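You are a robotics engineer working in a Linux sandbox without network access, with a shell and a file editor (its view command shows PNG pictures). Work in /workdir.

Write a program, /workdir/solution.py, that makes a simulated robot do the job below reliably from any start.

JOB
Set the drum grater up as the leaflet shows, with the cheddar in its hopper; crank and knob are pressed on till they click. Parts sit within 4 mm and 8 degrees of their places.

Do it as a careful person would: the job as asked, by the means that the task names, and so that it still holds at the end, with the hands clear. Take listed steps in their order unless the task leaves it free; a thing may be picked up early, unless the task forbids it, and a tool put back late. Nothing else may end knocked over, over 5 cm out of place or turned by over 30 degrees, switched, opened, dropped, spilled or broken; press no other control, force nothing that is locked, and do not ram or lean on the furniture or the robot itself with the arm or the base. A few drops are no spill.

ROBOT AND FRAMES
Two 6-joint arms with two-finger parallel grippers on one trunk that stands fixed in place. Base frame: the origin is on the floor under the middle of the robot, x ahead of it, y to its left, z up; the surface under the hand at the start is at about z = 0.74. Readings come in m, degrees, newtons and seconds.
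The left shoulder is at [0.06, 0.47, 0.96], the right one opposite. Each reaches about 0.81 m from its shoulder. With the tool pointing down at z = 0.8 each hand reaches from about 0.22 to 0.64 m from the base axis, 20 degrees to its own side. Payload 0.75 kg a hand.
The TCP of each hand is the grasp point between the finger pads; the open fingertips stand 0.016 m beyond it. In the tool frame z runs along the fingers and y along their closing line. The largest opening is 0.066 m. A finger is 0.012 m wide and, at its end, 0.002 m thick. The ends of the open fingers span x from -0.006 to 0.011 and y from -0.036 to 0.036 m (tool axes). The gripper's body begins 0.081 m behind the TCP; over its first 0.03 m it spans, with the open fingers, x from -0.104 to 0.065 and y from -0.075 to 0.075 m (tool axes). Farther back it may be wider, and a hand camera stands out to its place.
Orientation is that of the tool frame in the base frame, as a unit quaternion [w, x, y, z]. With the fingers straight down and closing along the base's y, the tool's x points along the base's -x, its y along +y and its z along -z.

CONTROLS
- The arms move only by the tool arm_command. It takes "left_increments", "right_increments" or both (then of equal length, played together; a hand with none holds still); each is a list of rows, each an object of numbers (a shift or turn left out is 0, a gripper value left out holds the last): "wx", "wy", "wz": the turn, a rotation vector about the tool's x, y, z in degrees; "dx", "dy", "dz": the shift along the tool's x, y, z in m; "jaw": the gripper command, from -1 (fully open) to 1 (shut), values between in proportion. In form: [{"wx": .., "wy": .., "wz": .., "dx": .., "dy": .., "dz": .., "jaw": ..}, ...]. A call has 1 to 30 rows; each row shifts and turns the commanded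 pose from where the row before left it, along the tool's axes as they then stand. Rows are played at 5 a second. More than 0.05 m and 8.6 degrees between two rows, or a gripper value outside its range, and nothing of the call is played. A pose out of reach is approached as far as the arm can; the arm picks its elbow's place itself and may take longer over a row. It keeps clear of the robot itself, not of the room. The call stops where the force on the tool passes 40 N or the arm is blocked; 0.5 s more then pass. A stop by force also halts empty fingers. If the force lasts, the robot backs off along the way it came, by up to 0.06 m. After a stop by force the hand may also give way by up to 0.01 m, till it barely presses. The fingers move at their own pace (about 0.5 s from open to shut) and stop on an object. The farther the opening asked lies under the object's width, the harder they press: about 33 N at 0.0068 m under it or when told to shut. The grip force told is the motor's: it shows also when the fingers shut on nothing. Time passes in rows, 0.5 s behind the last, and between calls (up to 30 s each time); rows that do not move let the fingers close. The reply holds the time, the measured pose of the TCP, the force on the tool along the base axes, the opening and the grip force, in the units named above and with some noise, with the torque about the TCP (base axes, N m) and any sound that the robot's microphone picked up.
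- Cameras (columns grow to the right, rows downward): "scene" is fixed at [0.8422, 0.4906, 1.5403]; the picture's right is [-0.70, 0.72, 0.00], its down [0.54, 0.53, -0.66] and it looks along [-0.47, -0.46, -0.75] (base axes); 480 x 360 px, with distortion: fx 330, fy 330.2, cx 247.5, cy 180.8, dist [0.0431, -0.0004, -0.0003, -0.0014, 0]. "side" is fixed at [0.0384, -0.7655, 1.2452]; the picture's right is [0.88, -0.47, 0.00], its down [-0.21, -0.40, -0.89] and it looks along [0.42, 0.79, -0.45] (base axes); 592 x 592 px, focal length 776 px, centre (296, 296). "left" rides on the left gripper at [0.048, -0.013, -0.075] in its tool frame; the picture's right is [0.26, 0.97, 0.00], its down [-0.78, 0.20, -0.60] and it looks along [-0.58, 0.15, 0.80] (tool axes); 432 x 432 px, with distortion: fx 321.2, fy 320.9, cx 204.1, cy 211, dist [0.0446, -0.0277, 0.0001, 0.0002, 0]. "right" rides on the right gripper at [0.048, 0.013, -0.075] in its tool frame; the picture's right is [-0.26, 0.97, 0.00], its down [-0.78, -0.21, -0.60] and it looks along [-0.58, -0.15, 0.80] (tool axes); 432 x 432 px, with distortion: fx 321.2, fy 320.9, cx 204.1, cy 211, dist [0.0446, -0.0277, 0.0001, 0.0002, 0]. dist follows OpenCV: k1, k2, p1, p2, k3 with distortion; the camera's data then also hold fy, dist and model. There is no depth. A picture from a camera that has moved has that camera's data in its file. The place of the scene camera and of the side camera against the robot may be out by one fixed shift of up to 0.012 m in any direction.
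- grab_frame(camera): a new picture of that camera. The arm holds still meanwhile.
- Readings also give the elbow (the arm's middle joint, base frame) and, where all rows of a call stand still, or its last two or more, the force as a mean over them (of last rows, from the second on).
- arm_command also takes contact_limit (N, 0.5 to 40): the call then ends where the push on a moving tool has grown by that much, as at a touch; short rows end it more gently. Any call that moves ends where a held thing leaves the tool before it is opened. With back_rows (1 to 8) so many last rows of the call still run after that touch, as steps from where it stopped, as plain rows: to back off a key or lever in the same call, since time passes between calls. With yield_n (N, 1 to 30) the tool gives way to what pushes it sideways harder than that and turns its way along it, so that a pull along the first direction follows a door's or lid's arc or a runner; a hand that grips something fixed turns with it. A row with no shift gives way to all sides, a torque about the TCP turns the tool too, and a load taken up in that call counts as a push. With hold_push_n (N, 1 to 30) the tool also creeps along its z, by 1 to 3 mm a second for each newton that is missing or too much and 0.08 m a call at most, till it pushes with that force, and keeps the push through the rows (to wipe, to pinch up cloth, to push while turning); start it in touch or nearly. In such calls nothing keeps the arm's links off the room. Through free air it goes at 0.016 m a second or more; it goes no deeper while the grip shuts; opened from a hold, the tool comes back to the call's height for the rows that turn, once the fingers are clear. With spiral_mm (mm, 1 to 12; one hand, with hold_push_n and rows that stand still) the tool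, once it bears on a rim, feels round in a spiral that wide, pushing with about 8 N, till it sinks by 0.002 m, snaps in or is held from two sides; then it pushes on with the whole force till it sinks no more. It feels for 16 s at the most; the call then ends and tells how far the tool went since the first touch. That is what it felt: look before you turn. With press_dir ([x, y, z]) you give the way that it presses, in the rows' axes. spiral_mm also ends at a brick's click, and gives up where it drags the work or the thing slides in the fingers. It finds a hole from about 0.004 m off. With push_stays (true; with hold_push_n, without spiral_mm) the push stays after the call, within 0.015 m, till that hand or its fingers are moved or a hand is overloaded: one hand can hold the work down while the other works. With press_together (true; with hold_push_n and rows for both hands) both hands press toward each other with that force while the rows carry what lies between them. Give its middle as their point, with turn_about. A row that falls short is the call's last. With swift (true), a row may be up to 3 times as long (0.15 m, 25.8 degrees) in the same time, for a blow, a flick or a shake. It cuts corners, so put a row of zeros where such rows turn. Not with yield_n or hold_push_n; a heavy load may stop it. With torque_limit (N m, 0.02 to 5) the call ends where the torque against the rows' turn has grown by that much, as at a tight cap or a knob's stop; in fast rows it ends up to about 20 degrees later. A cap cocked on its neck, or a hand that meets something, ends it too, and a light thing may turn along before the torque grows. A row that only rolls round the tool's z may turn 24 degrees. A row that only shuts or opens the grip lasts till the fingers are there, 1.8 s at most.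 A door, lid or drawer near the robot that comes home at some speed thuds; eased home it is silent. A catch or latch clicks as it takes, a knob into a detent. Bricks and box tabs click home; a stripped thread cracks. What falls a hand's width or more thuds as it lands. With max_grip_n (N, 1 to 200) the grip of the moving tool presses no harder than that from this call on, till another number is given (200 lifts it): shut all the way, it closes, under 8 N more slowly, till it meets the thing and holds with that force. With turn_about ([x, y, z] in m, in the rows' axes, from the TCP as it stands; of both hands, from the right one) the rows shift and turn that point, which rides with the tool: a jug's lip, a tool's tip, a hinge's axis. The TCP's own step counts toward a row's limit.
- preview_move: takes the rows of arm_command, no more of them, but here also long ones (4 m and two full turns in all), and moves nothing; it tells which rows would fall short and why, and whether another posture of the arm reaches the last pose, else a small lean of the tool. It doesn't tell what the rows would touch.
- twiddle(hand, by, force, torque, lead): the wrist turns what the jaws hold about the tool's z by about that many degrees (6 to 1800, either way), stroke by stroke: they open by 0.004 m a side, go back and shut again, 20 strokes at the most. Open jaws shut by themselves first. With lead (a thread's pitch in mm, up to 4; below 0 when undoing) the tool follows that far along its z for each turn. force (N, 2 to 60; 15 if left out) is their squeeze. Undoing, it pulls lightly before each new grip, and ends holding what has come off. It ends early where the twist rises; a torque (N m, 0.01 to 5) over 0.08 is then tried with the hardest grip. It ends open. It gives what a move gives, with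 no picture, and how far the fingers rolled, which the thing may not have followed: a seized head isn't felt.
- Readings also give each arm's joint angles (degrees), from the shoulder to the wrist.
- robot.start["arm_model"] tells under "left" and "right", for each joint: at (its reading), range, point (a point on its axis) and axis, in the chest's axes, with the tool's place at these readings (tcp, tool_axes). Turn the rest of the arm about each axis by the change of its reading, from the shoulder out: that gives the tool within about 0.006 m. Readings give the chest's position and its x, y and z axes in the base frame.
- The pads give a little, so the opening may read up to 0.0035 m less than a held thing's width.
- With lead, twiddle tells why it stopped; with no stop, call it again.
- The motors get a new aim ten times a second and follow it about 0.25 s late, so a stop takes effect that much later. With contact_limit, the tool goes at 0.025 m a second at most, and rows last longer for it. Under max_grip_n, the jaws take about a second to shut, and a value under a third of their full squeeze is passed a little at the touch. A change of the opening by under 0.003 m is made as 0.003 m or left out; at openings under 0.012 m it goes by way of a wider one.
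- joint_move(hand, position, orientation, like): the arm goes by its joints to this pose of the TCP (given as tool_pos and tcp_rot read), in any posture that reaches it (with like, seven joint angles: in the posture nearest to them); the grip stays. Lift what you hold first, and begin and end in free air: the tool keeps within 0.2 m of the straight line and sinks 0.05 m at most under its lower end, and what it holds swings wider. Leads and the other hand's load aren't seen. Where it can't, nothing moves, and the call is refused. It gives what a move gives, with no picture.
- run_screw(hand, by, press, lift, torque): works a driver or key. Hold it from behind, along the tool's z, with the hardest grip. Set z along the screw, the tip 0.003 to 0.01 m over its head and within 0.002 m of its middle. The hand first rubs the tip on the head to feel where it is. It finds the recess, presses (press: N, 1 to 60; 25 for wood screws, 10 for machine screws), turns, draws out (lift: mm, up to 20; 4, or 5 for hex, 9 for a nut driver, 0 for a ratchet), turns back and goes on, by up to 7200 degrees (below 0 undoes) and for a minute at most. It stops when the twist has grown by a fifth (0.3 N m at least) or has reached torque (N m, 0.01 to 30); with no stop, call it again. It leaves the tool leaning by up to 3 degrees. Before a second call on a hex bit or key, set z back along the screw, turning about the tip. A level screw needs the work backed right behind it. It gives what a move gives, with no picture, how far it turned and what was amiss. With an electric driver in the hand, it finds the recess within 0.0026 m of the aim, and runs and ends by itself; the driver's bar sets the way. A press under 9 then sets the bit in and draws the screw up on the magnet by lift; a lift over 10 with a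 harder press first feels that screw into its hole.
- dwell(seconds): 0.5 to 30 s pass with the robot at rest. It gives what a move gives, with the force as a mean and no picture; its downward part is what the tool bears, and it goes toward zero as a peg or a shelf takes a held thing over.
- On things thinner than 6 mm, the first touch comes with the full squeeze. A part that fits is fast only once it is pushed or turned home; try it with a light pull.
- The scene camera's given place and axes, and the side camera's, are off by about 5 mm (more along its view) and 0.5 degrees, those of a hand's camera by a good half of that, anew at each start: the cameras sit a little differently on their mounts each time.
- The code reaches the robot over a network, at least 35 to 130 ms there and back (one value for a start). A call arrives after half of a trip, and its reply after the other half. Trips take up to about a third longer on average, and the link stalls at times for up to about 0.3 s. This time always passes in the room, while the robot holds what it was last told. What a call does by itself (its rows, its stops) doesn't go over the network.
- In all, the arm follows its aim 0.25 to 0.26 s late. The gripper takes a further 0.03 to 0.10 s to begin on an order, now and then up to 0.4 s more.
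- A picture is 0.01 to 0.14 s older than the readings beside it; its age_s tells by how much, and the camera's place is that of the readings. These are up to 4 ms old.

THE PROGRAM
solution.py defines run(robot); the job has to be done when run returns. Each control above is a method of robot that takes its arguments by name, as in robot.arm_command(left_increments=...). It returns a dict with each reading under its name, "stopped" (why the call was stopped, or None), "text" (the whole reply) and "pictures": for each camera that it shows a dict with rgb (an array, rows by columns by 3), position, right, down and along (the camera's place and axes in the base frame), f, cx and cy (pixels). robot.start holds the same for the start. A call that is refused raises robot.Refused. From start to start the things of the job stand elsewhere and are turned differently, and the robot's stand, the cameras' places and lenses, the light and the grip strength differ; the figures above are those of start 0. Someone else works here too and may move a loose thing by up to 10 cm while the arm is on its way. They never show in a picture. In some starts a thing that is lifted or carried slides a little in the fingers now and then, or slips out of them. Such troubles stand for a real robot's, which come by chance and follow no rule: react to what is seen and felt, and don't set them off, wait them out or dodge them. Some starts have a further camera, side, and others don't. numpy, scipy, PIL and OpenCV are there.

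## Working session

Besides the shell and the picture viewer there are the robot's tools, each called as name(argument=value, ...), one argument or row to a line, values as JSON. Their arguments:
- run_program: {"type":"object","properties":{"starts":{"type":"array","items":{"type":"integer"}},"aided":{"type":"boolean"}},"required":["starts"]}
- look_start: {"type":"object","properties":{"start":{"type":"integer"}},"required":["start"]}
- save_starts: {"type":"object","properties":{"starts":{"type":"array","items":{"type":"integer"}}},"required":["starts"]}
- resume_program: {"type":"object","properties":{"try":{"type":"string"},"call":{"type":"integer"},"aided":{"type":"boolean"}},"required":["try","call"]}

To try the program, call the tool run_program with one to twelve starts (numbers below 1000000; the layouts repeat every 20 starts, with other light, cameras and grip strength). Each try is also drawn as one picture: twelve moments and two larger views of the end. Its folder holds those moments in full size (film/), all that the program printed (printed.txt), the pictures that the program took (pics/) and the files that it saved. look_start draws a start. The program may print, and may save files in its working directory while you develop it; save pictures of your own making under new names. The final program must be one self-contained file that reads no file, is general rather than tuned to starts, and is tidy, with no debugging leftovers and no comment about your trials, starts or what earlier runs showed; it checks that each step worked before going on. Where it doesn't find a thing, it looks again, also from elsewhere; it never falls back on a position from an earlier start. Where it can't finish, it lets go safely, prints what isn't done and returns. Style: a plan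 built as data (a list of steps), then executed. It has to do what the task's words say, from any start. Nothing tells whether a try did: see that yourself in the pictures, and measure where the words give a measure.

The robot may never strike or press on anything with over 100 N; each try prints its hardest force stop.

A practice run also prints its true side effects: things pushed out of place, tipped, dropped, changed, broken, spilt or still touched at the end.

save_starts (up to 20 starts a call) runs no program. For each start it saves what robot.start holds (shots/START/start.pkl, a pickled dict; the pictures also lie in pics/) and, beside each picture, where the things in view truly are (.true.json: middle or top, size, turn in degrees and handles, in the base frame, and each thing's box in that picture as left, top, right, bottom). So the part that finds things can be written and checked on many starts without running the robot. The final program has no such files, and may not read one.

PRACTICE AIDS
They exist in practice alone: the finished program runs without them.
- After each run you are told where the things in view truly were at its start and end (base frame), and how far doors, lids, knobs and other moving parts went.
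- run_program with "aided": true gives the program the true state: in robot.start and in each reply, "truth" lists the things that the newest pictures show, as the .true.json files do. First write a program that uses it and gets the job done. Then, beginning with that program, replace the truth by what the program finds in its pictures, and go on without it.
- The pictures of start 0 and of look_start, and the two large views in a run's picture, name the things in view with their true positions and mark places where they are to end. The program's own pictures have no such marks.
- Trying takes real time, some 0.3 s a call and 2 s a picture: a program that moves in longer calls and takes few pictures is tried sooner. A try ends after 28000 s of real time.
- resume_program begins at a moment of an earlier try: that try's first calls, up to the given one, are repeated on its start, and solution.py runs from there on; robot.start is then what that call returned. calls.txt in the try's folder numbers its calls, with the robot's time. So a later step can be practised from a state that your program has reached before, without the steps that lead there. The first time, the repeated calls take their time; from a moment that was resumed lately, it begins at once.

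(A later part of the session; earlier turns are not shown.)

```bash
cd /workdir && cat src/m_fit.py src/z_main.py
```

```text
# ---------------------------------------------------------------- fitting the parts

def seat_pose(belief, name):
    return belief.pose(SEATS[name].on) @ SEATS[name].pose


def take(rig, name):
    """Gets a part into a hand so that it can go onto its seat, turning it on the table if need be; returns its place."""
    belief, seat = rig.belief, SEATS[name]
    for _ in range(5):
        goal = seat_pose(belief, name) @ shift(*seat.out * seat.left)
        lift = goal[:3, :3] @ seat.out * (seat.depth - seat.left + HOVER)
        if not belief.carrier(name):
            locate(rig, name)
            pick(rig, name, plan_move(belief, name, [goal], lift))
        move = plan_move(belief, name, [goal], lift, rig.grasps[belief.carrier(name)])
        if move.final:
            return seat.pose @ inv(goal) @ move.end
        set_down(rig, name, move.end)
    raise Trouble(f'the {name} does not come to lie right')


def before_seat(belief, name, place, distance):
    """A part's pose at some distance before it first touches its seat."""
    seat = SEATS[name]
    return belief.pose(seat.on) @ place @ shift(*seat.out * (seat.depth + distance))


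def watch(rig, name, sides):
    """Looks at a held part and at the grater; both have to be about where they were."""
    belief, seat = rig.belief, SEATS[name]
    held = belief.value[name]
    shaken(belief, seat.on)
    seen = check_hold(rig, name, sides)
    if rig.doubtful & set(belief.lineage(seat.on)):
        raise Trouble('the grater is no longer as it was')
    if not seen:
        rig.doubtful.add(name)
    if not seen or np.any(np.array(offset(name, held, belief.value[name])) > (6 * MM, 10)):
        raise Trouble(f'the {name} has shifted in the fingers')


def line_up(rig, name, place):
    """Holds a part just before its seat, watched by both cameras."""
    belief, side = rig.belief, rig.belief.carrier(name)
    travel(rig, side, belief.joints_for(side, tool_for(belief, name, before_seat(belief, name, place, HOVER))))
    points = apply(before_seat(belief, name, place, HOVER / 3), SEATS[name].nose + np.c_[circle(0.02, 6), np.zeros(6)])
    helper = aim(rig, [OTHER[side]], points, 0.16, [belief.pose((side, 'mount'))[:3, 3]], rise=30, without=[name])
    sides = list(SIDES) if helper else [side]
    watch(rig, name, sides)
    rig.slide(side, tool_for(belief, name, before_seat(belief, name, place, 5 * MM)), 0.04)
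    return sides


def given_way(rig, name, sides):
    """How far the cameras see a part of the loosely stacked grater pushed from where it stood."""
    trial, views = rig.belief.copy(), [rig.look(side) for side in sides]
    trial.loosen('post', spread(1, 4), trial.pose('post'))
    shaken(trial, name, 1)
    refine(trial, views, trial.lineage(name), (12, 8, 5, 3, 1.5))
    dev_views(trial, views, 'given')  #DEV
    say('   given way', delta(trial.pose(name), rig.belief.pose(name)) / spread(1, 1))  #DEV
    return apart(trial.pose(name), rig.belief.pose(name))[0]


def try_seat(rig, name, place, sides):
    """Aims a held part at its seat, dips it in and leads it on as far as it goes freely; tells whether it got there."""
    belief, seat, side = rig.belief, SEATS[name], rig.belief.carrier(name)

    def short_of(left, beyond):
        goal = before_seat(belief, name, place, left - seat.depth)
        advance(rig, name, goal, goal[:3, :3] @ seat.out, beyond)
        off = apply(inv(belief.pose(seat.on) @ place) @ belief.pose(name), seat.nose) - seat.nose
        if np.linalg.norm(np.cross(off, seat.out)) > 4 * MM:
            return np.inf
        return off @ seat.out - left + (max(given_way(rig, seat.on, sides) - 2 * MM, 0) if name == 'knob' else 0)

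    watch(rig, name, sides)
    start, dip = before_seat(belief, name, place, 4 * MM), min(seat.depth, 7 * MM)
    rig.steer(side, tool_for(belief, name, start), start @ shift(*seat.nose), spread((0.8, 0.8, 2), 1.5))
    if short_of(seat.depth - dip, 2 * MM) > max(dip - 2.5 * MM, 2.2 * MM):
        return False
    if any(short_of(left, 2 * MM) > 7 * MM for left in np.arange(seat.depth - 0.027, seat.left + 0.005, -0.02)):
        return False
    for beyond in (2 * MM, 5 * MM, 8 * MM):
        short = short_of(seat.left, beyond)
        if not 1.5 * MM < short < 0.012 - beyond:
            break
    return short < 1.5 * MM


def insert(rig, name, place, sides):
    """Tries a held part at its seat till it goes in; after each miss it is drawn straight out again."""
    belief, side = rig.belief, rig.belief.carrier(name)
    for _ in range(6):
        home = False
        try:
            home = try_seat(rig, name, place, sides)
        finally:
            if not home and belief.load(side) == name and name not in rig.clicked:
                rig.slide(side, tool_for(belief, name, before_seat(belief, name, place, 5 * MM)), 0.04)
        if home or name in rig.clicked:
            return
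    rig.doubtful.add(name)
    raise Trouble(f'the {name} does not go in')


def confirm(rig, name, sides=()):
    """Sees that a part lies in its seat, looking closer if need be; one that does not is taken as loose again."""
    belief, seat = rig.belief, SEATS[name]

    def rest():
        return moved(seat_pose(belief, name), -Z * DRUM_SAG * (name == 'drum'))

    def in_place():
        distance, angle = offset(name, belief.pose(name), rest())
        say('FIT', name, round(distance / MM, 1), round(angle, 1))  #DEV
        return distance < 3.8 * MM and angle < 7.5

    shaken(belief, seat.on)
    if not (sides and not observe(rig, sides, [name]) and in_place() or examine(rig, name) and in_place()):
        if name not in belief.parent.values() and name not in rig.clicked:
            belief.hang(name, None)
        raise Trouble(f'the {name} is not seen in its seat')
    belief.relabel(name, min(twins(name, 1), key=lambda twin: apart(belief.value[name] @ twin, seat.pose)[1]))
    belief.tie(name, rest(), rest() @ shift(*SHAPES[name].middle), seat.play, seat.on)


def fit(rig, name):
    """Fits a part that its own weight keeps in its seat."""
    place = take(rig, name)
    dev_save(rig, name)  #DEV
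    sides = line_up(rig, name, place)
    insert(rig, name, place, sides)
    release(rig, name, SEATS[name].on)
    rig.belief.value[name] = place
    confirm(rig, name, () if name == 'drum' else sides)


def pressed_on(rig, name):
    return name in rig.clicked and seated(rig.belief, name)


def press_together(rig, name):
    """Pushes a held part and its held seat toward each other, ever harder, till they click; each hand keeps its place."""
    belief, side = rig.belief, rig.belief.carrier(name)
    out = belief.pose(name)[:3, :3] @ SEATS[name].out
    places = {hand: belief.pose(hand) @ shift(*TIP) for hand in SIDES}
    for _ in range(11):
        tips, orders = {hand: belief.pose(hand) @ shift(*TIP) for hand in SIDES}, {}
        misses = {hand: delta(places[hand], tips[hand]) for hand in SIDES}
        say('   press', _, *(m / spread(1, 1) for m in misses.values()), delta(inv(seat_pose(belief, name)) @ belief.pose(name), np.eye(4)) / spread(1, 1), *(a.force for a in rig.arms.values()))  #DEV
        if name in rig.clicked:
            break
        misses[side][:3] += out * (out @ (misses[OTHER[side]] - misses[side])[:3])
        for hand, arm in rig.arms.items():
            J = jacobian(hand, arm.q, tips[hand][:3, 3])
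            step = 0.7 * np.linalg.solve(J, misses[hand]) + J[:3].T @ out * (-3 if hand == side else 3) / STIFFNESS
            orders[hand] = [arm.told + step / 2, arm.told + step]
        rig.send(orders)
    rig.relax(*SIDES)


def fit_crank(rig, name):
    """The other hand holds the drum by its flange while the crank is pressed on."""
    belief = rig.belief
    place = take(rig, name)
    dev_save(rig, name)  #DEV
    watch(rig, name, line_up(rig, name, place))
    options = [grasp._replace(tool=twin @ grasp.tool) for grasp in grasps('drum') for twin in twins('drum') if grasp.seats]
    backer, grasp = handiest(belief, 'drum', options, [OTHER[belief.carrier(name)]])
    seize(rig, backer, 'drum', grasp)
    belief.hang('barrel', backer)
    belief.loosen('barrel', spread(1, 1.5))
    rig.pressing = name
    try:
        insert(rig, name, place, SIDES)
        press_together(rig, name)
    finally:
        if name in rig.clicked:
            release(rig, name, 'drum')
            belief.add(name, place, SEATS[name].play, 'drum')
        release(rig, 'barrel', 'post')
        shaken(belief, 'drum', 1)
        observe(rig, SIDES)
    if name not in rig.clicked:
        rig.slide(OTHER[backer], tool_for(belief, name, before_seat(belief, name, place, HOVER)), 0.04)
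        raise Trouble(f'the {name} has not clicked')


def fit_knob(rig, name):
    """The knob is slid onto its pin; then the fingers close over knob and crank, which loads nothing else."""
    belief, rig.pressing = rig.belief, name
    if not seated(belief, name):
        place = take(rig, name)
        dev_save(rig, name)  #DEV
        sides = line_up(rig, name, place)
        insert(rig, name, place, sides)
        release(rig, name, 'crank')
        shaken(belief, 'crank', 1)
        if observe(rig, sides, [name]) and not examine(rig, name):
            belief.hang(name, None)
            raise Trouble(f'the {name} has not stayed on its pin')
        say('KNOB', delta(belief.value[name], place) / spread(1, 1))  #DEV
        dev_save(rig, name)  #DEV
    width = max(belief.value[name][2, 3], 0.012) + 0.033
    options = [Grasp(tool, width, 0, True) for tool in tools_round(Pinch((31, 0, width / 2 / MM), Z, width / MM), step=3)]
    side, grasp = handiest(belief, 'crank', options, ['right'], [name, 'left'])
    reach(rig, side, 'crank', grasp)
    rig.grip(side, 0)
    say('VISE', rig.clicked, rig.arms[side].gap, width, DEV['grip'][side])  #DEV
    gap = rig.arms[side].gap
    back_off(rig, side, width)
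    if gap < 0.036:
        belief.hang(name, None)
    if name not in rig.clicked:
        raise Trouble(f'the {name} has not clicked')
    belief.add(name, SEATS[name].pose, SEATS[name].play, 'crank')
    shaken(belief, 'drum', 1)
    observe(rig, SIDES)


# ---------------------------------------------------------------- the plan

Step = namedtuple('Step', 'words part do done')


def in_seat(rig, name):
    return seated(rig.belief, name)


PLAN = [
    Step('stand the base as the leaflet shows it', 'base', place_base, base_placed),
    Step('set the bowl in the ring of the base', 'bowl', fit, in_seat),
    Step('stand the post in the socket', 'post', fit, in_seat),
    Step('set the barrel on the post', 'barrel', fit, in_seat),
    Step('slide the drum into the barrel', 'drum', fit, in_seat),
    Step('press the crank onto the shaft till it clicks', 'crank', fit_crank, pressed_on),
    Step('press the knob onto the pin till it clicks', 'knob', fit_knob, pressed_on),
    Step('set the hopper in the barrel', 'hopper', fit, in_seat),
    Step('put the cheddar into the hopper', 'cheddar', fit, in_seat),
    Step('set the pusher on the cheddar', 'pusher', fit, in_seat),
]
ATTEMPTS = 6


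def recover(rig):
    """Takes the push out of the arms, notes what has fallen, and draws empty hands back."""
    belief = rig.belief
    rig.relax(*SIDES)
    for side, arm in rig.arms.items():
        if not belief.load(side) or has_slipped(rig, side):
            if Room(belief, side).margin_at(arm.q, arm.gap) < 0.012:
                rig.slide(side, belief.pose(side) @ shift(0, 0, -BACK_OFF))


def attempt(rig, action, *details):
    """Tries something; if it does not work out, says why and gets the robot clear."""
    try:
        action(rig, *details)
    except (Trouble, rig.robot.Refused) as trouble:
        print(f'Trouble: {trouble}')
        say('TROUBLE', DEV['calls'], trouble)  #DEV
        if action is not recover:
            attempt(rig, recover)


def clear_doubt(rig, name):
    """Looks after a thing that was not seen where it should be."""
    say('doubt', name)  #DEV
    if rig.belief.carrier(name):
        put_aside(rig, name)
    else:
        (find_slab if name in SLABS else confirm if seated(rig.belief, name) else locate)(rig, name)


def withdraw(rig, side):
    """Sets down what a hand still holds, and takes it clear of the table."""
    if rig.belief.load(side):
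        put_aside(rig, rig.belief.load(side))
    travel(rig, side, HOME, OPEN)


def run(robot):
    rig, tries = Rig(robot), []
    if not dev_load(rig):
        survey(rig)
    while (step := next((step for step in PLAN if not step.done(rig, step.part)), None)) and tries.count(step) < ATTEMPTS:
        dev_save(rig, step.part)  #DEV
        for name in sorted(rig.doubtful):
            attempt(rig, clear_doubt, name)
        if all(earlier.done(rig, earlier.part) for earlier in PLAN[:PLAN.index(step)]):
            attempt(rig, step.do, step.part)
        tries.append(step)
    dev_save(rig, 'end')  #DEV
    for side in (*SIDES, *SIDES):
        attempt(rig, withdraw, side)
    dev_score(rig)  #DEV
    undone = [step.words for step in PLAN if not step.done(rig, step.part)]
    print('Not done: ' + '; '.join(undone) if undone else 'The grater is set up.')
```

```bash
cd /workdir && cat src/g_rig.py src/k_hand.py
```

```text
# ---------------------------------------------------------------- moving

OPEN = 0.066
STIFFNESS = np.array([200, 350, 300, 100, 150, 50])
STICTION = np.radians([0.25, 0.22, 0.05, 0.1, 0, 0.05])
SCATTER = np.radians([0.11, 0.17, 0.2, 0.17, 0.17, 0.2])


def lead(side, q, heading):
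    """How far the command has to run ahead of joints that head one way, against weight and friction."""
    tool, axes, origins = linkage(side, q)
    weight = -np.cross(axes, origins[3] + 0.1 * tool[:3, 2] - origins)[:, 2]
    friction = np.array([0.16, 0.32 + 1.66 * abs(weight[1]), 0.46, 0.16, 0.28, 0.19])
    return np.radians(heading * friction - weight * np.array([0, 2.4, 1.8, 4, 2, 0]))


class Arm:
    """One arm's latest readings, and the joint angles that it was last told."""

    def __init__(self, side, reading):
        self.side, self.gain, self.anchor = side, None, np.full(6, 9.0)
        self.read(reading)
        self.forget()

    def forget(self, sagged=0.5):
        """The robot has set the command itself; it is learnt anew from where the joints come to rest."""
        self.told, self.lessons = self.q + sagged * lead(self.side, self.q, 0), np.zeros(6)

    def read(self, reading):
        """The joints read coarsely, so they are sharpened with the tool's pose."""
        q = np.radians(reading[self.side + '_joint angles'])[[0, 1, 3, 4, 5, 6]]
        tool = pose(Rotation.from_quat(np.roll(reading[self.side + '_tcp_rot'], -1)).as_matrix(),
                    reading[self.side + '_tool_pos'])
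        sigma = spread(0.2, 0.08)
        J = jacobian(self.side, q, tool[:3, 3]) / sigma[:, None]
        miss = delta(tool, forward(self.side, q)) / sigma
        self.q = q + np.linalg.solve(J.T @ J + np.eye(6) / (0.04 * DEG) ** 2, J.T @ miss)
        self.gap, self.force = reading[self.side + '_finger_gap'], np.array(reading[self.side + '_wrist_force'])

    def orders(self, path):
        """The commands that make the joints follow a path and wait at its end."""
        heading, orders = np.zeros(6), []
        for before, q in zip([self.q, *path], path):
            heading = np.clip(heading + (q - before) / (0.1 * DEG), -1, 1)
            orders.append(q + lead(self.side, q, heading) + (len(path) == 1) * heading * STICTION)
        return orders + orders[-1:] * 2

    def rows(self, orders):
        rows = []
        for q in orders:
            q = np.clip(q, LIMITS[:, 0] - 5 * DEG, LIMITS[:, 1] + 5 * DEG)
            count = int(max(np.array(apart(forward(self.side, self.told), forward(self.side, q))) / (0.045, 8))) + 1
            poses = [forward(self.side, between) for between in np.linspace(self.told, q, count + 1)]
            for A, B in zip(poses, poses[1:]):
                step = delta(inv(A) @ B, np.eye(4)) / spread(1000, 1)
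                rows.append(dict(zip(('dx', 'dy', 'dz', 'wx', 'wy', 'wz'), step.tolist())))
            self.told = q
        return rows


def paced(side, waypoints, speed):
    """One posture for each row along straight lines in the joints, easing in and out."""
    fine = np.vstack([np.linspace(a, b, 12) for a, b in zip(waypoints, waypoints[1:])])
    tools = [forward(side, q) for q in fine]
    steps = [max(*(np.array(apart(A, B)) / (speed / 5, 40 * speed)), np.abs(a - b).max() / (50 * speed * DEG))
             for A, B, a, b in zip(tools, tools[1:], fine, fine[1:])]
    along = np.r_[0, np.cumsum(steps)]
    count = int(along[-1]) + (3 if along[-1] > 1 else 1)
    pace = np.minimum(1, 0.4 * np.minimum(np.arange(count) + 1, count - np.arange(count)))
    return list(np.transpose([np.interp(pace.cumsum() / pace.sum() * along[-1], along, column) for column in fine.T]))


class Rig:
    """The robot, with what is believed of it and of the things before it."""

    def __init__(self, robot):
        self.robot, self.belief, self.arms = robot, Belief(), {side: Arm(side, robot.start) for side in SIDES}
        self.plays, self.grasps, self.doubtful = 0, {}, set()
        self.pressing, self.clicked = None, set()
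        self.note_stances()

    def note_stances(self):
        belief = self.belief
        for side, arm in self.arms.items():
            if np.abs(arm.q - arm.anchor).max() > 3 * DEG:
                self.plays, arm.anchor = self.plays + 1, arm.q
                belief.add(('play', self.plays), np.eye(4), spread(0.4, 0.12))
                belief.stances[side] = Stance(arm.q, arm.gap, ('play', self.plays))
            belief.stances[side] = Stance(arm.q, arm.gap, belief.stances[side].play)
        for name in set(belief.names) - {stance.play for stance in belief.stances.values()}:
            if name[0] == 'play' and name[1] < self.plays - 14:
                belief.drop(name)

    def send(self, orders, gaps=None, rest=0, **options):
        """Plays each arm's commands and some rows of rest; raises Trouble where the robot stops."""
        rows = {side: self.arms[side].rows(qs) for side, qs in orders.items()}
        count = max(map(len, rows.values())) + rest
        for part in rows.values():
            part += [dict(dx=0.0) for _ in range(count - len(part))]
        for side, gap in (gaps or {}).items():
            rows[side][0]['jaw'] = float(np.clip(1 - 2 * gap / OPEN, -1, 1))
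        for first in range(0, count, 30):
            increments = {side + '_increments': part[first:first + 30] for side, part in rows.items()}
            reply = self.robot.arm_command(**increments, **options)
            if re.search('heard:.*(snap|click)', reply['text']):
                self.clicked.add(self.pressing)
            for arm in self.arms.values():
                arm.read(reply)
            self.note_stances()
            dev_sent(self, orders, first + 30 >= count, reply, options)  #DEV
            if reply['stopped'] or 'out of reach' in reply['text']:
                for side, arm in self.arms.items():
                    arm.forget(0.5 if side in orders else 1)
                raise Trouble(f'the arm stopped: {reply["stopped"] or "out of reach"}')

    def follow(self, side, waypoints, speed=0.16, gap=None):
        """Goes through free air, ends with slack joints, and learns from how far they missed."""
        arm, goal = self.arms[side], waypoints[-1]
        moving = np.abs(goal - arm.q) > 0.1 * DEG
        orders = arm.orders(paced(side, [arm.q, *waypoints], speed)) + [goal + lead(side, goal, 0)]
        self.send({side: orders}, None if gap is None else {side: gap})
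        dev_log('follow', side, len(orders), goal, arm.q, moving, orders[-2] - orders[-1])  #DEV
        if apart(forward(side, goal), forward(side, arm.q))[0] > (0.015 if arm.lessons[1:3].all() else 0.03):
            self.relax(side)
            arm.forget(1)
            raise Trouble('the arm is held up')
        arm.lessons += moving
        arm.told = arm.told + moving * (arm.q - goal) / np.clip(arm.lessons, 1, 4)

    def relax(self, *sides):
        """Takes all push out of the arms."""
        slack = {side: self.arms[side].q + lead(side, self.arms[side].q, 0) for side in sides}
        self.send({side: np.linspace(self.arms[side].told, q, 4)[1:] for side, q in slack.items()})

    def line(self, side, goal):
        """Joint waypoints along which the tool goes straight to a goal."""
        here = self.belief.pose(side)
        play = inv(here) @ self.belief.tool_at(side, self.arms[side].q)
        path = self.belief.joints_for(side, np.array([nudged(here, delta(goal, here) * k / 4) @ play for k in (1, 2, 3, 4)]))
        if np.isnan(path).any():
            raise Trouble('the way is out of reach')
        return list(path)

    def slide(self, side, goal, speed=0.06, gap=None):
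        self.follow(side, self.line(side, goal), speed, gap)

    def steer(self, side, goal, where, sigma, tries=5):
        """Corrects the tool till it lies at the goal, to within sigma in the axes of a frame that rides with it."""
        arm, weigh = self.arms[side], adjoint(pose(where[:3, :3].T)) / sigma[:, None]
        for _ in range(tries):
            here = self.belief.pose(side) @ inv(goal) @ where
            miss, J = weigh @ delta(where, here), weigh @ jacobian(side, arm.q, here[:3, 3])
            say('   steer', miss * sigma / spread(1, 1))  #DEV
            if np.abs(miss).max() < 1:
                break

            def outcome(joints):
                """Joints stick and slip, so each one that is moved adds its scatter."""
                step = np.zeros(6)
                step[joints] = np.linalg.lstsq(J[:, joints], miss, rcond=None)[0]
                return np.sum((miss - J @ step) ** 2) + np.sum((J * joints * SCATTER) ** 2), step

            _, step = min((outcome(np.array(joints)) for joints in product((False, True), repeat=6) if any(joints)),
                          key=lambda pair: pair[0])
            self.follow(side, [arm.q + step])

    def grip(self, side, gap, force=200):
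        self.send({side: []}, {side: gap}, rest=3, max_grip_n=force)

    def look(self, side):
        view = View(side, self.robot.grab_frame(camera=side)['pictures'][side], self.belief.stances)
        view.balance(self.belief.pose(view.camera), self.arms[side].gain)
        return view


# ---------------------------------------------------------------- handling

GRIP_FORCE = {'cheddar': 5}


def tool_for(belief, name, T):
    """The tool's pose that puts a held part at T."""
    return T @ inv(belief.value[name])


def back_off(rig, side, width):
    """Opens the fingers a little wider than a thing is, and draws them back."""
    rig.grip(side, opening(width))
    rig.slide(side, rig.belief.pose(side) @ shift(0, 0, -BACK_OFF))


def reach(rig, side, name, grasp):
    """Brings the open fingers round a thing, looking at it once more on the way."""
    belief = rig.belief
    planned = belief.pose(name) @ grasp.tool
    travel(rig, side, belief.joints_for(side, planned @ shift(0, 0, -BACK_OFF)), opening(grasp.width))
    lost = observe(rig, [side], [] if seated(belief, name) else [name], spread(2, 3) if name in RESTS else 2 * IN_PLANE)
    belief.relabel(name, min(twins(name, 1), key=lambda twin: apart(belief.pose(name) @ twin @ grasp.tool, planned)[1]))
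    tool = belief.pose(name) @ grasp.tool
    if lost or apart(tool, planned)[0] > 0.012:
        rig.doubtful.add(name)
        raise Trouble(f'the {name} is no longer where it was')
    rig.slide(side, tool @ shift(0, 0, -0.025))
    rig.slide(side, tool)
    rig.steer(side, tool, tool @ shift(*TIP), spread(1.3, 1.5), 4)


def seize(rig, side, name, grasp):
    reach(rig, side, name, grasp)
    rig.grip(side, 0, GRIP_FORCE.get(name, 200))
    say(' gripped', name, rig.arms[side].gap, grasp.width, DEV['grip'][side])  #DEV
    if not max(grasp.width - 4.5 * MM, 1.2 * MM) < rig.arms[side].gap < grasp.width + 2.5 * MM:
        back_off(rig, side, max(grasp.width, rig.arms[side].gap))
        raise Trouble(f'the fingers missed the {name}')


def pick(rig, name, move):
    """Takes a part up and sees how it lies between the fingers."""
    belief, side, grasp = rig.belief, move.side, move.grasp
    belief.relabel(name, move.start)
    seize(rig, side, name, grasp)
    # Closing centres the part between the fingers and squares it to them.
    belief.hang(name, side)
    tip, rig.grasps[side] = belief.pose(side) @ shift(*TIP), grasp
    off = delta(inv(tip) @ belief.pose(name) @ grasp.tool @ shift(*TIP), np.eye(4)) * (1, 0, 1, 0, 1, 0)
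    belief.value[name] = shift(*TIP) @ nudged(np.eye(4), off) @ shift(*-TIP) @ inv(grasp.tool)
    belief.loosen(name, spread((1.2, 0.6, 1.2), (1.5, 3, 1.5)), tip)
    rig.slide(side, moved(belief.pose(side), LIFT * Z))
    check_hold(rig, name, [side])


def has_slipped(rig, side):
    """Whether a hand has lost its load, which is then taken to lie somewhere below."""
    belief, name = rig.belief, rig.belief.load(side)
    if rig.arms[side].gap > 1.2 * MM:
        return False
    belief.hang(name, None)
    T = belief.pose(name)
    belief.value[name] = moved(T, Z * (BOARD_TOP - apply(T, SHAPES[name].corners)[:, 2].min()))
    rig.doubtful.add(name)
    return True


def check_hold(rig, name, sides):
    """Looks at a held part, which may have slid in the fingers or out of them; tells whether it is seen."""
    belief, side = rig.belief, rig.belief.carrier(name)
    if has_slipped(rig, side):
        raise Trouble(f'the {name} has slipped out of the fingers')
    belief.loosen(name, spread((0.6, 0.15, 0.6), (0.3, 1, 0.3)), belief.pose(side) @ shift(*TIP))
    return not observe(rig, sides, [name]) or not observe(rig, sides, [name], spread(6, 12))


def release(rig, name, parent):
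    belief, side = rig.belief, rig.belief.carrier(name)
    rig.relax(side)
    belief.hang(name, parent)
    belief.loosen(name, spread(1.2, 2))
    back_off(rig, side, rig.arms[side].gap + 2 * MM)


def advance(rig, name, goal, out, beyond):
    """Leads a held part toward a goal and a little beyond; returns how far short of the goal it has stayed."""
    belief, side = rig.belief, rig.belief.carrier(name)
    arm, path = rig.arms[side], rig.line(side, tool_for(belief, name, moved(goal, -out * beyond)))
    rig.send({side: arm.orders(paced(side, [arm.q, *path], 0.04))})
    miss = delta(belief.pose(name), goal)
    say('   advance', name, beyond, np.r_[miss[:3] @ goal[:3, :3], miss[3:] @ goal[:3, :3]] / spread(1, 1), arm.force)  #DEV
    return miss[:3] @ out


def set_down(rig, name, goal):
    belief, side = rig.belief, rig.belief.carrier(name)
    travel(rig, side, belief.joints_for(side, tool_for(belief, name, moved(goal, LIFT * Z))))
    check_hold(rig, name, [side])
    rig.slide(side, tool_for(belief, name, moved(goal, 0.008 * Z)))
    for beyond in (2 * MM, 5 * MM):
        if advance(rig, name, goal, Z, beyond) < 0.7 * MM:
            break
    release(rig, name, None)


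def put_aside(rig, name):
    """Sets a held or loose part down at a free spot."""
    belief = rig.belief
    if not belief.carrier(name):
        locate(rig, name)
        pick(rig, name, plan_move(belief, name, []))
    set_down(rig, name, plan_move(belief, name, [], held=rig.grasps[belief.carrier(name)]).end)
```

```bash
cd /workdir && cat src/b_models.py src/i_grasp.py
```

```text
# ---------------------------------------------------------------- the things

TABLE_TOP, BOARD_TOP = 0.74, 0.752
BORE = dict(at=(0, 50), axis=0)
BOARD = Shape(plate(WOOD, 270.3, 230.3, 12, 2, 11.2), spacing=8)
SHAPES = {
    'left board': BOARD,
    'right board': BOARD,
    'leaflet': Shape(wedge(PAPER, (-96, -94, -211, 211, 4), (54, 56, -211, 211, 266)), spacing=12),
    'base': Shape(plate(RED, 179.5, 111.5, 25, 3, 11),
                  disc(RED, 69, 11, 15.5, (-38, 0)), disc(None, 63.5, 11, 15.5, (-38, 0)),
                  block(RED, 41, 41, 11, 34.2, (40, 0)), block(None, 29.4, 29.4, 11, 34.2, (40, 0)), spacing=3.5),
    'bowl': Shape(disc(BLUE, 59, 0, 3.6), disc(BLUE, 59, 3.6, 8.7, grow=16, soft=True),
                  disc(BLUE, 75, 8.7, 17.4, grow=10, soft=True), disc(BLUE, 85, 17.4, 46, grow=7),
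                  disc(None, 58, 6, 17.4, grow=20, soft=True), disc(None, 78, 17.4, 46, grow=7.5),
                  disc(None, 82, 36, 60), spacing=3.5, lathed=True),
    'post': Shape(block(CREAM, 26, 26, 0, 22), block(CREAM, 32, 32, 22, 62), block(CREAM, 22, 22, 62, 76.5),
                  block(CREAM, 22, 22, 76.5, 78, grow=-3)),
    'barrel': Shape(disc(CREAM, 60, -35, -24, **BORE), disc(CREAM, 60, -24, 24, **BORE),
                    disc(CREAM, 60, 24, 41.7, **BORE), disc(CREAM, 60, 41.7, 43, grow=-2.6, **BORE),
                    block(CREAM, 48, 48, 68, 92), block(CREAM, 38, 38, 0, 17), block(CREAM, 31, 24, 17, 26),
                    disc(None, 54.5, -35, 37, **BORE), disc(None, 13, 37, 43, **BORE),
                    block(None, 43.5, 43.5, 82, 92), block(None, 37, 37, 50, 82), block(None, 25, 25, 0, 16.5)),
    'drum': Shape(disc(BLACK, 58, 0, 14), disc(STEEL, 50, 14, 77), disc(BLACK, 50, 77, 79),
                  disc(BLACK, 50, 79, 82, grow=-6), disc(STEEL, 10.5, 82, 94), block(STEEL, 8, 8, 94, 107),
                  disc(None, 44, 0, 75), lathed=True),
    'shaft': Shape(block(STEEL, 8, 8, 94, 107), spacing=1),
    'crank': Shape(disc(BLACK, 24, 0, 16, (-31, 0)), disc(BLACK, 24, 0, 10, (31, 0)), block(BLACK, 62, 15, 0, 9.9),
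                   disc(STEEL, 8, 10, 29.5, (31, 0)), block(None, 10.5, 10.5, 0, 16, (-31, 0)), spacing=2),
    'knob': Shape(disc(RED, 24, 0, 30), disc(RED, 24, 30, 33, grow=-6), disc(None, 10.7, 0, 21),
                  spacing=1.5, lathed=True),
    'hopper': Shape(block(GLASS, 41.5, 41.5, 0, 10), block(GLASS, 46, 46, 10, 52), block(None, 36, 36, 0, 52)),
    'cheddar': Shape(block(ORANGE, 31.6, 31.6, 0.2, 41.8)),
    'pusher': Shape(block(CREAM, 34, 34, 0, 40), block(CREAM, 44, 44, 40, 44), disc(RED, 22, 44, 58),
                    disc(RED, 22, 58, 60, grow=-4)),
}
BOARDS = ('left board', 'right board')
ROUND = ('bowl', 'knob')
SQUARE = ('post', 'drum', 'hopper', 'cheddar', 'pusher')

# The ways in which a loose thing rests on a level surface, the usual one first.
UPRIGHT, LYING, UPTURNED = np.eye(3), rot(0, 90), rot(0, 180)
RESTS = {
    'bowl': [UPRIGHT],
    'cheddar': [UPRIGHT, LYING],
    'drum': [LYING, UPRIGHT],
    'crank': [LYING, UPRIGHT, rot(0, -90)],
    'barrel': [UPRIGHT, rot(1, 90), rot(1, -90), UPTURNED, LYING, rot(0, -90)],
    'pusher': [UPRIGHT, rot(0, 83)],
    'knob': [LYING, UPRIGHT, UPTURNED],
    'post': [UPRIGHT, LYING, UPTURNED],
    'hopper': [UPRIGHT, LYING, UPTURNED],
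}


def twins(name, step=30):
    """The turns that leave a part looking and fitting the same."""
    angles = range(0, 360, step if name in ROUND else 90 if name in SQUARE else 360)
    turns = [pose(rot(2, a)) for a in angles]
    if name == 'cheddar':
        turns += [T @ about(SHAPES[name].middle, UPTURNED) for T in turns]
    return turns


def offset(name, A, B):
    """How far, and by what angle, two poses of a part differ, its symmetries apart."""
    centre = shift(*SHAPES[name].middle)
    return min((apart(A @ twin @ centre, B @ centre) for twin in twins(name, 1)), key=lambda pair: pair[1])


def middle(name, T):
    return apply(T, SHAPES[name].middle)


# ---------------------------------------------------------------- grips and seats

Pinch = namedtuple('Pinch', 'at axis width cost seats', defaults=(0, True))
Grasp = namedtuple('Grasp', 'tool width cost seats')
Move = namedtuple('Move', 'side grasp start end final')
Seat = namedtuple('Seat', 'on pose out depth play nose left', defaults=((0, 0, 0), 0))
BACK_OFF, HOVER, LIFT = 0.045, 0.016, 0.03

# Where the fingertips may close on a part (mm in its own frame), along which line, and whether it can be seated so.
PINCHES = {
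    'base': [Pinch((40, 0, 21), X, 41), Pinch((40, 0, 21), Y, 41)],
    'bowl': [Pinch((42.8, 0, 33), rot(1, 7) @ X, 3.5)],
    'post': [Pinch((0, 0, 45), X, 32)],
    'barrel': [Pinch((0, 0, 80), Y, 48), Pinch((0, 0, 87), X, 48, 1.5), Pinch((0, 0, 9), X, 38, 1),
               Pinch((0, 0, 9), Y, 38, 1), Pinch((4, 0, 50), Y, 60, 2)],
    'drum': [Pinch((0, 0, 7), X, 58), Pinch((0, 0, 40), X, 50, 0.3, False)],
    'crank': [Pinch((-31, 0, 9.5), Y, 24), Pinch((0, 0, 5), Z, 10, 0, False), Pinch((31, 0, 19), X, 8, 0, False)],
    'knob': [Pinch((0, 0, 19), X, 24)],
    'hopper': [Pinch((0, 0, 31), X, 46)],
    'cheddar': [Pinch((0, 0, 33), X, 31.6), Pinch((0, 0, 21), X, 31.6)],
    'pusher': [Pinch((0, 0, 52), X, 22, 0.3), Pinch((0, 0, 29), X, 34)],
}

# A part's place on the one below it, the way out of it in the part's own frame, how deep it goes in from the first
# touch, its play when seated, the point of it that has to find the way in, and what is left when the hand has led it in.
SEATS = {
    'bowl': Seat('base', shift(-0.038, 0, 0.012), Z, 0.004, spread((1.2, 1.2, 0.2), (0.2, 0.2, 30))),
    'post': Seat('base', shift(0.040, 0, 0.012), Z, 0.022, spread((1.2, 1.2, 0.2), (0.2, 0.2, 3))),
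    'barrel': Seat('post', shift(0, 0, 0.062), Z, 0.016, spread((1, 1, 0.2), (0.2, 0.2, 3))),
    'drum': Seat('barrel', pose(rot(1, 90), (-0.049, 0, 0.050)), -Z, 0.068, spread((0.3, 0.3, 1), (0.3, 0.3, 4)),
                 (0, 0, 0.082)),
    'crank': Seat('drum', shift(0.031, 0, 0.094), Z, 0.013, spread(0.3, 0.5), (-0.031, 0, 0), 0.002),
    'knob': Seat('crank', shift(0.031, 0, 0.010), Z, 0.020, spread(0.3, (0.5, 0.5, 30)), left=0.004),
    'hopper': Seat('barrel', shift(0, 0, 0.082), Z, 0.010, spread((0.6, 0.6, 0.2), (0.2, 0.2, 1.5))),
    'cheddar': Seat('hopper', shift(0, 0, -0.008), Z, 0.060, spread((1.2, 1.2, 0.5), 2), left=0.038),
    'pusher': Seat('hopper', shift(0, 0, 0.034), Z, 0.018, spread((0.7, 0.7, 0.5), 2), left=0.005),
}
DRUM_SAG = 1.3 * MM


def opening(width):
    return min(width + 0.016, OPEN)


def tools_round(pinch, ways=(1, -1), step=10):
    across = np.cross(pinch.axis, X if pinch.axis[1] else Y)
    return [frame(np.array(pinch.at) * MM, across, way * pinch.axis) @ pose(hinge(1, angle * DEG)) @ shift(*-TIP)
            for way, angle in product(ways, range(0, 360, step))]


def tightness(margin, needed=1.5 * MM):
    return np.inf if margin < needed else (max(9 * MM - margin, 0) / (6 * MM)) ** 2


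@lru_cache
def grasps(name):
    """The tool poses, in a part's frame, in which the fingers can come to close on it."""
    found = []
    for pinch in PINCHES[name]:
        for tool in tools_round(pinch, (1,) if name in (*SQUARE, 'knob') else (1, -1)):
            hand = np.vstack([BODY_CLOUD] + [apply(T, JAW_CLOUD) for T in fingers(np.eye(4), opening(pinch.width * MM))])
            coming = np.vstack([apply(tool @ shift(0, 0, -back), hand) for back in (0, 0.01, 0.02, 0.03)])
            closed = np.vstack([apply(T, JAW_CLOUD) for T in fingers(tool, pinch.width * MM)])
            if SHAPES[name].distance(coming).min() > 2.5 * MM and SHAPES[name].distance(closed).min() > -1.5 * MM:
                found.append(Grasp(tool, pinch.width * MM, pinch.cost, pinch.seats))
    return found


def handiest(belief, name, options, sides, without=()):
    """The hand and the grasp, of those given, that best suit a thing where it is."""
    best = (np.inf,)
    for side in sides:
        room = Room(belief, side, (name, *without))
        for grasp in options:
            tools = np.array([belief.pose(name) @ grasp.tool @ shift(0, 0, -back) for back in (0, 0.02, BACK_OFF)])
            cost = strain(belief.joints_for(side, tools)).max()
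            if cost < best[0]:
                cost += tightness(min(room.margin(T, opening(grasp.width)) for T in tools))
                best = min(best, (cost, side, grasp), key=lambda option: option[0])
    if best[0] == np.inf:
        raise Trouble(f'there is no way to get at the {name}')
    say('handiest', name, best[:2], (belief.pose(name) @ best[2].tool)[:3, 2])  #DEV
    return best[1:]


def layovers(belief, name):
    """Poses at free spots in which a part may be put down on its way."""
    radius, area = SHAPES[name].radius, TABLE_GRID[::3, ::3].reshape(-1, 2)
    room = Room(belief, 'left', (name, 'right', *BOARDS))
    free = np.min([room.distances(np.c_[area, np.full(len(area), 0.77)], 0.15, floor=False) - 0.035,
                   beyond_slab('base', belief.pose('base'), area) - 0.04,
                   np.linalg.norm(area - belief.cradle, axis=1) - 0.04,
                   np.linalg.norm(area - workplace(belief)[:2, 3], axis=1) - 0.125]
                  + [np.abs(beyond_slab(board, belief.pose(board), area)) - 0.005 for board in BOARDS], 0) > radius
    area = area[free & belief.over_table(area, radius + 0.03)]
    wishes = [middle(name, belief.pose(name))[:2]] + [(x, y * sign) for x, y in ((0.34, 0.3), (0.42, 0.5)) for sign in (1, -1)]
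    spots = {tuple(area[np.linalg.norm(area - wish, axis=1).argmin()]) for wish in wishes if len(area)}
    poses = []
    for spot, rest in product(spots, RESTS[name]):
        for yaw in range(0, 360 // len(twins(name)) * (1 + (name == 'cheddar')) if rest is UPRIGHT else 360, 30):
            T = pose(rot(2, yaw) @ rest)
            height = floor_under(belief, np.array([spot]))[0] - apply(T, SHAPES[name].corners)[:, 2].min()
            poses.append(moved(T, np.r_[spot - middle(name, T)[:2], height]))
    return poses


def workplace(belief):
    """Where the base is best worked on: between the boards and near the robot, turned as in the leaflet."""
    room = np.min([beyond_slab(board, belief.pose(board), TABLE_AREA) for board in BOARDS], 0)
    cost = (np.linalg.norm(TABLE_AREA - (0.385, 0.03), axis=1) + 5 * np.maximum(0.11 - room, 0)
            + ~belief.over_table(TABLE_AREA, 0.09))
    return on_table(*TABLE_AREA[cost.argmin()], -np.pi / 2)


def plan_move(belief, name, goals, out=LIFT * Z, held=None):
    """The first of the moves that bring a part most easily to one of its goals, or with none to a free spot.

    The places are joined by the grasps that suit both; a grasp is checked in full only once it is chosen.
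    """
    holder, options, turns = belief.carrier(name), list(grasps(name)), np.array(twins(name, 15))
    if holder:
        options.insert(0, Grasp(inv(belief.value[name]), belief.stances[holder].gap, 0, held.seats))
    places = np.array([belief.pose(name), *goals, *layovers(belief, name)])
    is_goal = (np.arange(len(places)) > 0) & (np.arange(len(places)) <= (len(goals) or np.inf))
    lifts = np.where(is_goal[:, None], out, LIFT * Z)
    tools = places[:, None, None] @ turns[:, None] @ np.array([grasp.tool for grasp in options])
    lowest = (tools[..., 2, :3] @ BODY.corners.T).min(-1) + tools[..., 2, 3]
    costs = np.stack([np.max([strain(belief.joints_for(side, T)) for T in
                              (tools, tools @ shift(0, 0, -BACK_OFF), moved(tools, lifts[:, None, None]))], 0)
                      + np.where(lowest < TABLE_TOP + 8 * MM, np.inf, [grasp.cost / 2 + 1.5 for grasp in options])
                      for side in SIDES], 2)
    costs[1:len(goals) + 1, ..., [not grasp.seats for grasp in options]] = np.inf
    checked = np.zeros(costs.shape, bool)
    if holder:
        costs[0], checked[0] = np.inf, True
        costs[0, 0, list(SIDES).index(holder), 0] = 0
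    rooms = [Room(belief, side, (name, OTHER[side])) for side in SIDES]

    def links_of(place):
        return (best[place] + best).reshape(len(best), -1).min(1)

    best = costs.min(1)
    links = np.array([links_of(place) for place in range(len(places))])
    for _ in range(1500):
        chain, legs = cheapest(links, np.flatnonzero(is_goal)), []
        if not chain:
            break
        for a, b in zip(chain, chain[1:]):
            hand, k = np.unravel_index((best[a] + best[b]).argmin(), best.shape[1:])
            legs += [(place, costs[place, :, hand, k].argmin(), hand, k) for place in (a, b)]
        if all(checked[leg] for leg in legs):
            (_, first, hand, k), (place, second, _, _) = legs[:2]
            say('plan', name, chain, list(SIDES)[hand], [round(costs[leg], 2) for leg in legs], 'tool', tools[0, first, k, :3, 2], tools[place, second, k, :3, 2], options[k].width)  #DEV
            return Move(list(SIDES)[hand], options[k], turns[first], places[place] @ turns[second], is_goal[place])
        for leg in {leg for leg in legs if not checked[leg]}:
            place, turn, hand, k = leg
            T, gap = tools[place, turn, k], opening(options[k].width)
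            margin = min(rooms[hand].margin(T, options[k].width),
                         *(rooms[hand].margin(U, gap) for U in (T, T @ shift(0, 0, -0.02), moved(T, lifts[place]))))
            costs[leg] += tightness(margin, -MM) if holder and k == 0 else tightness(margin)
            checked[leg], best[place] = True, costs[place].min(0)
            links[place] = links[:, place] = links_of(place)
    raise Trouble(f'there is no way to handle the {name}')
```

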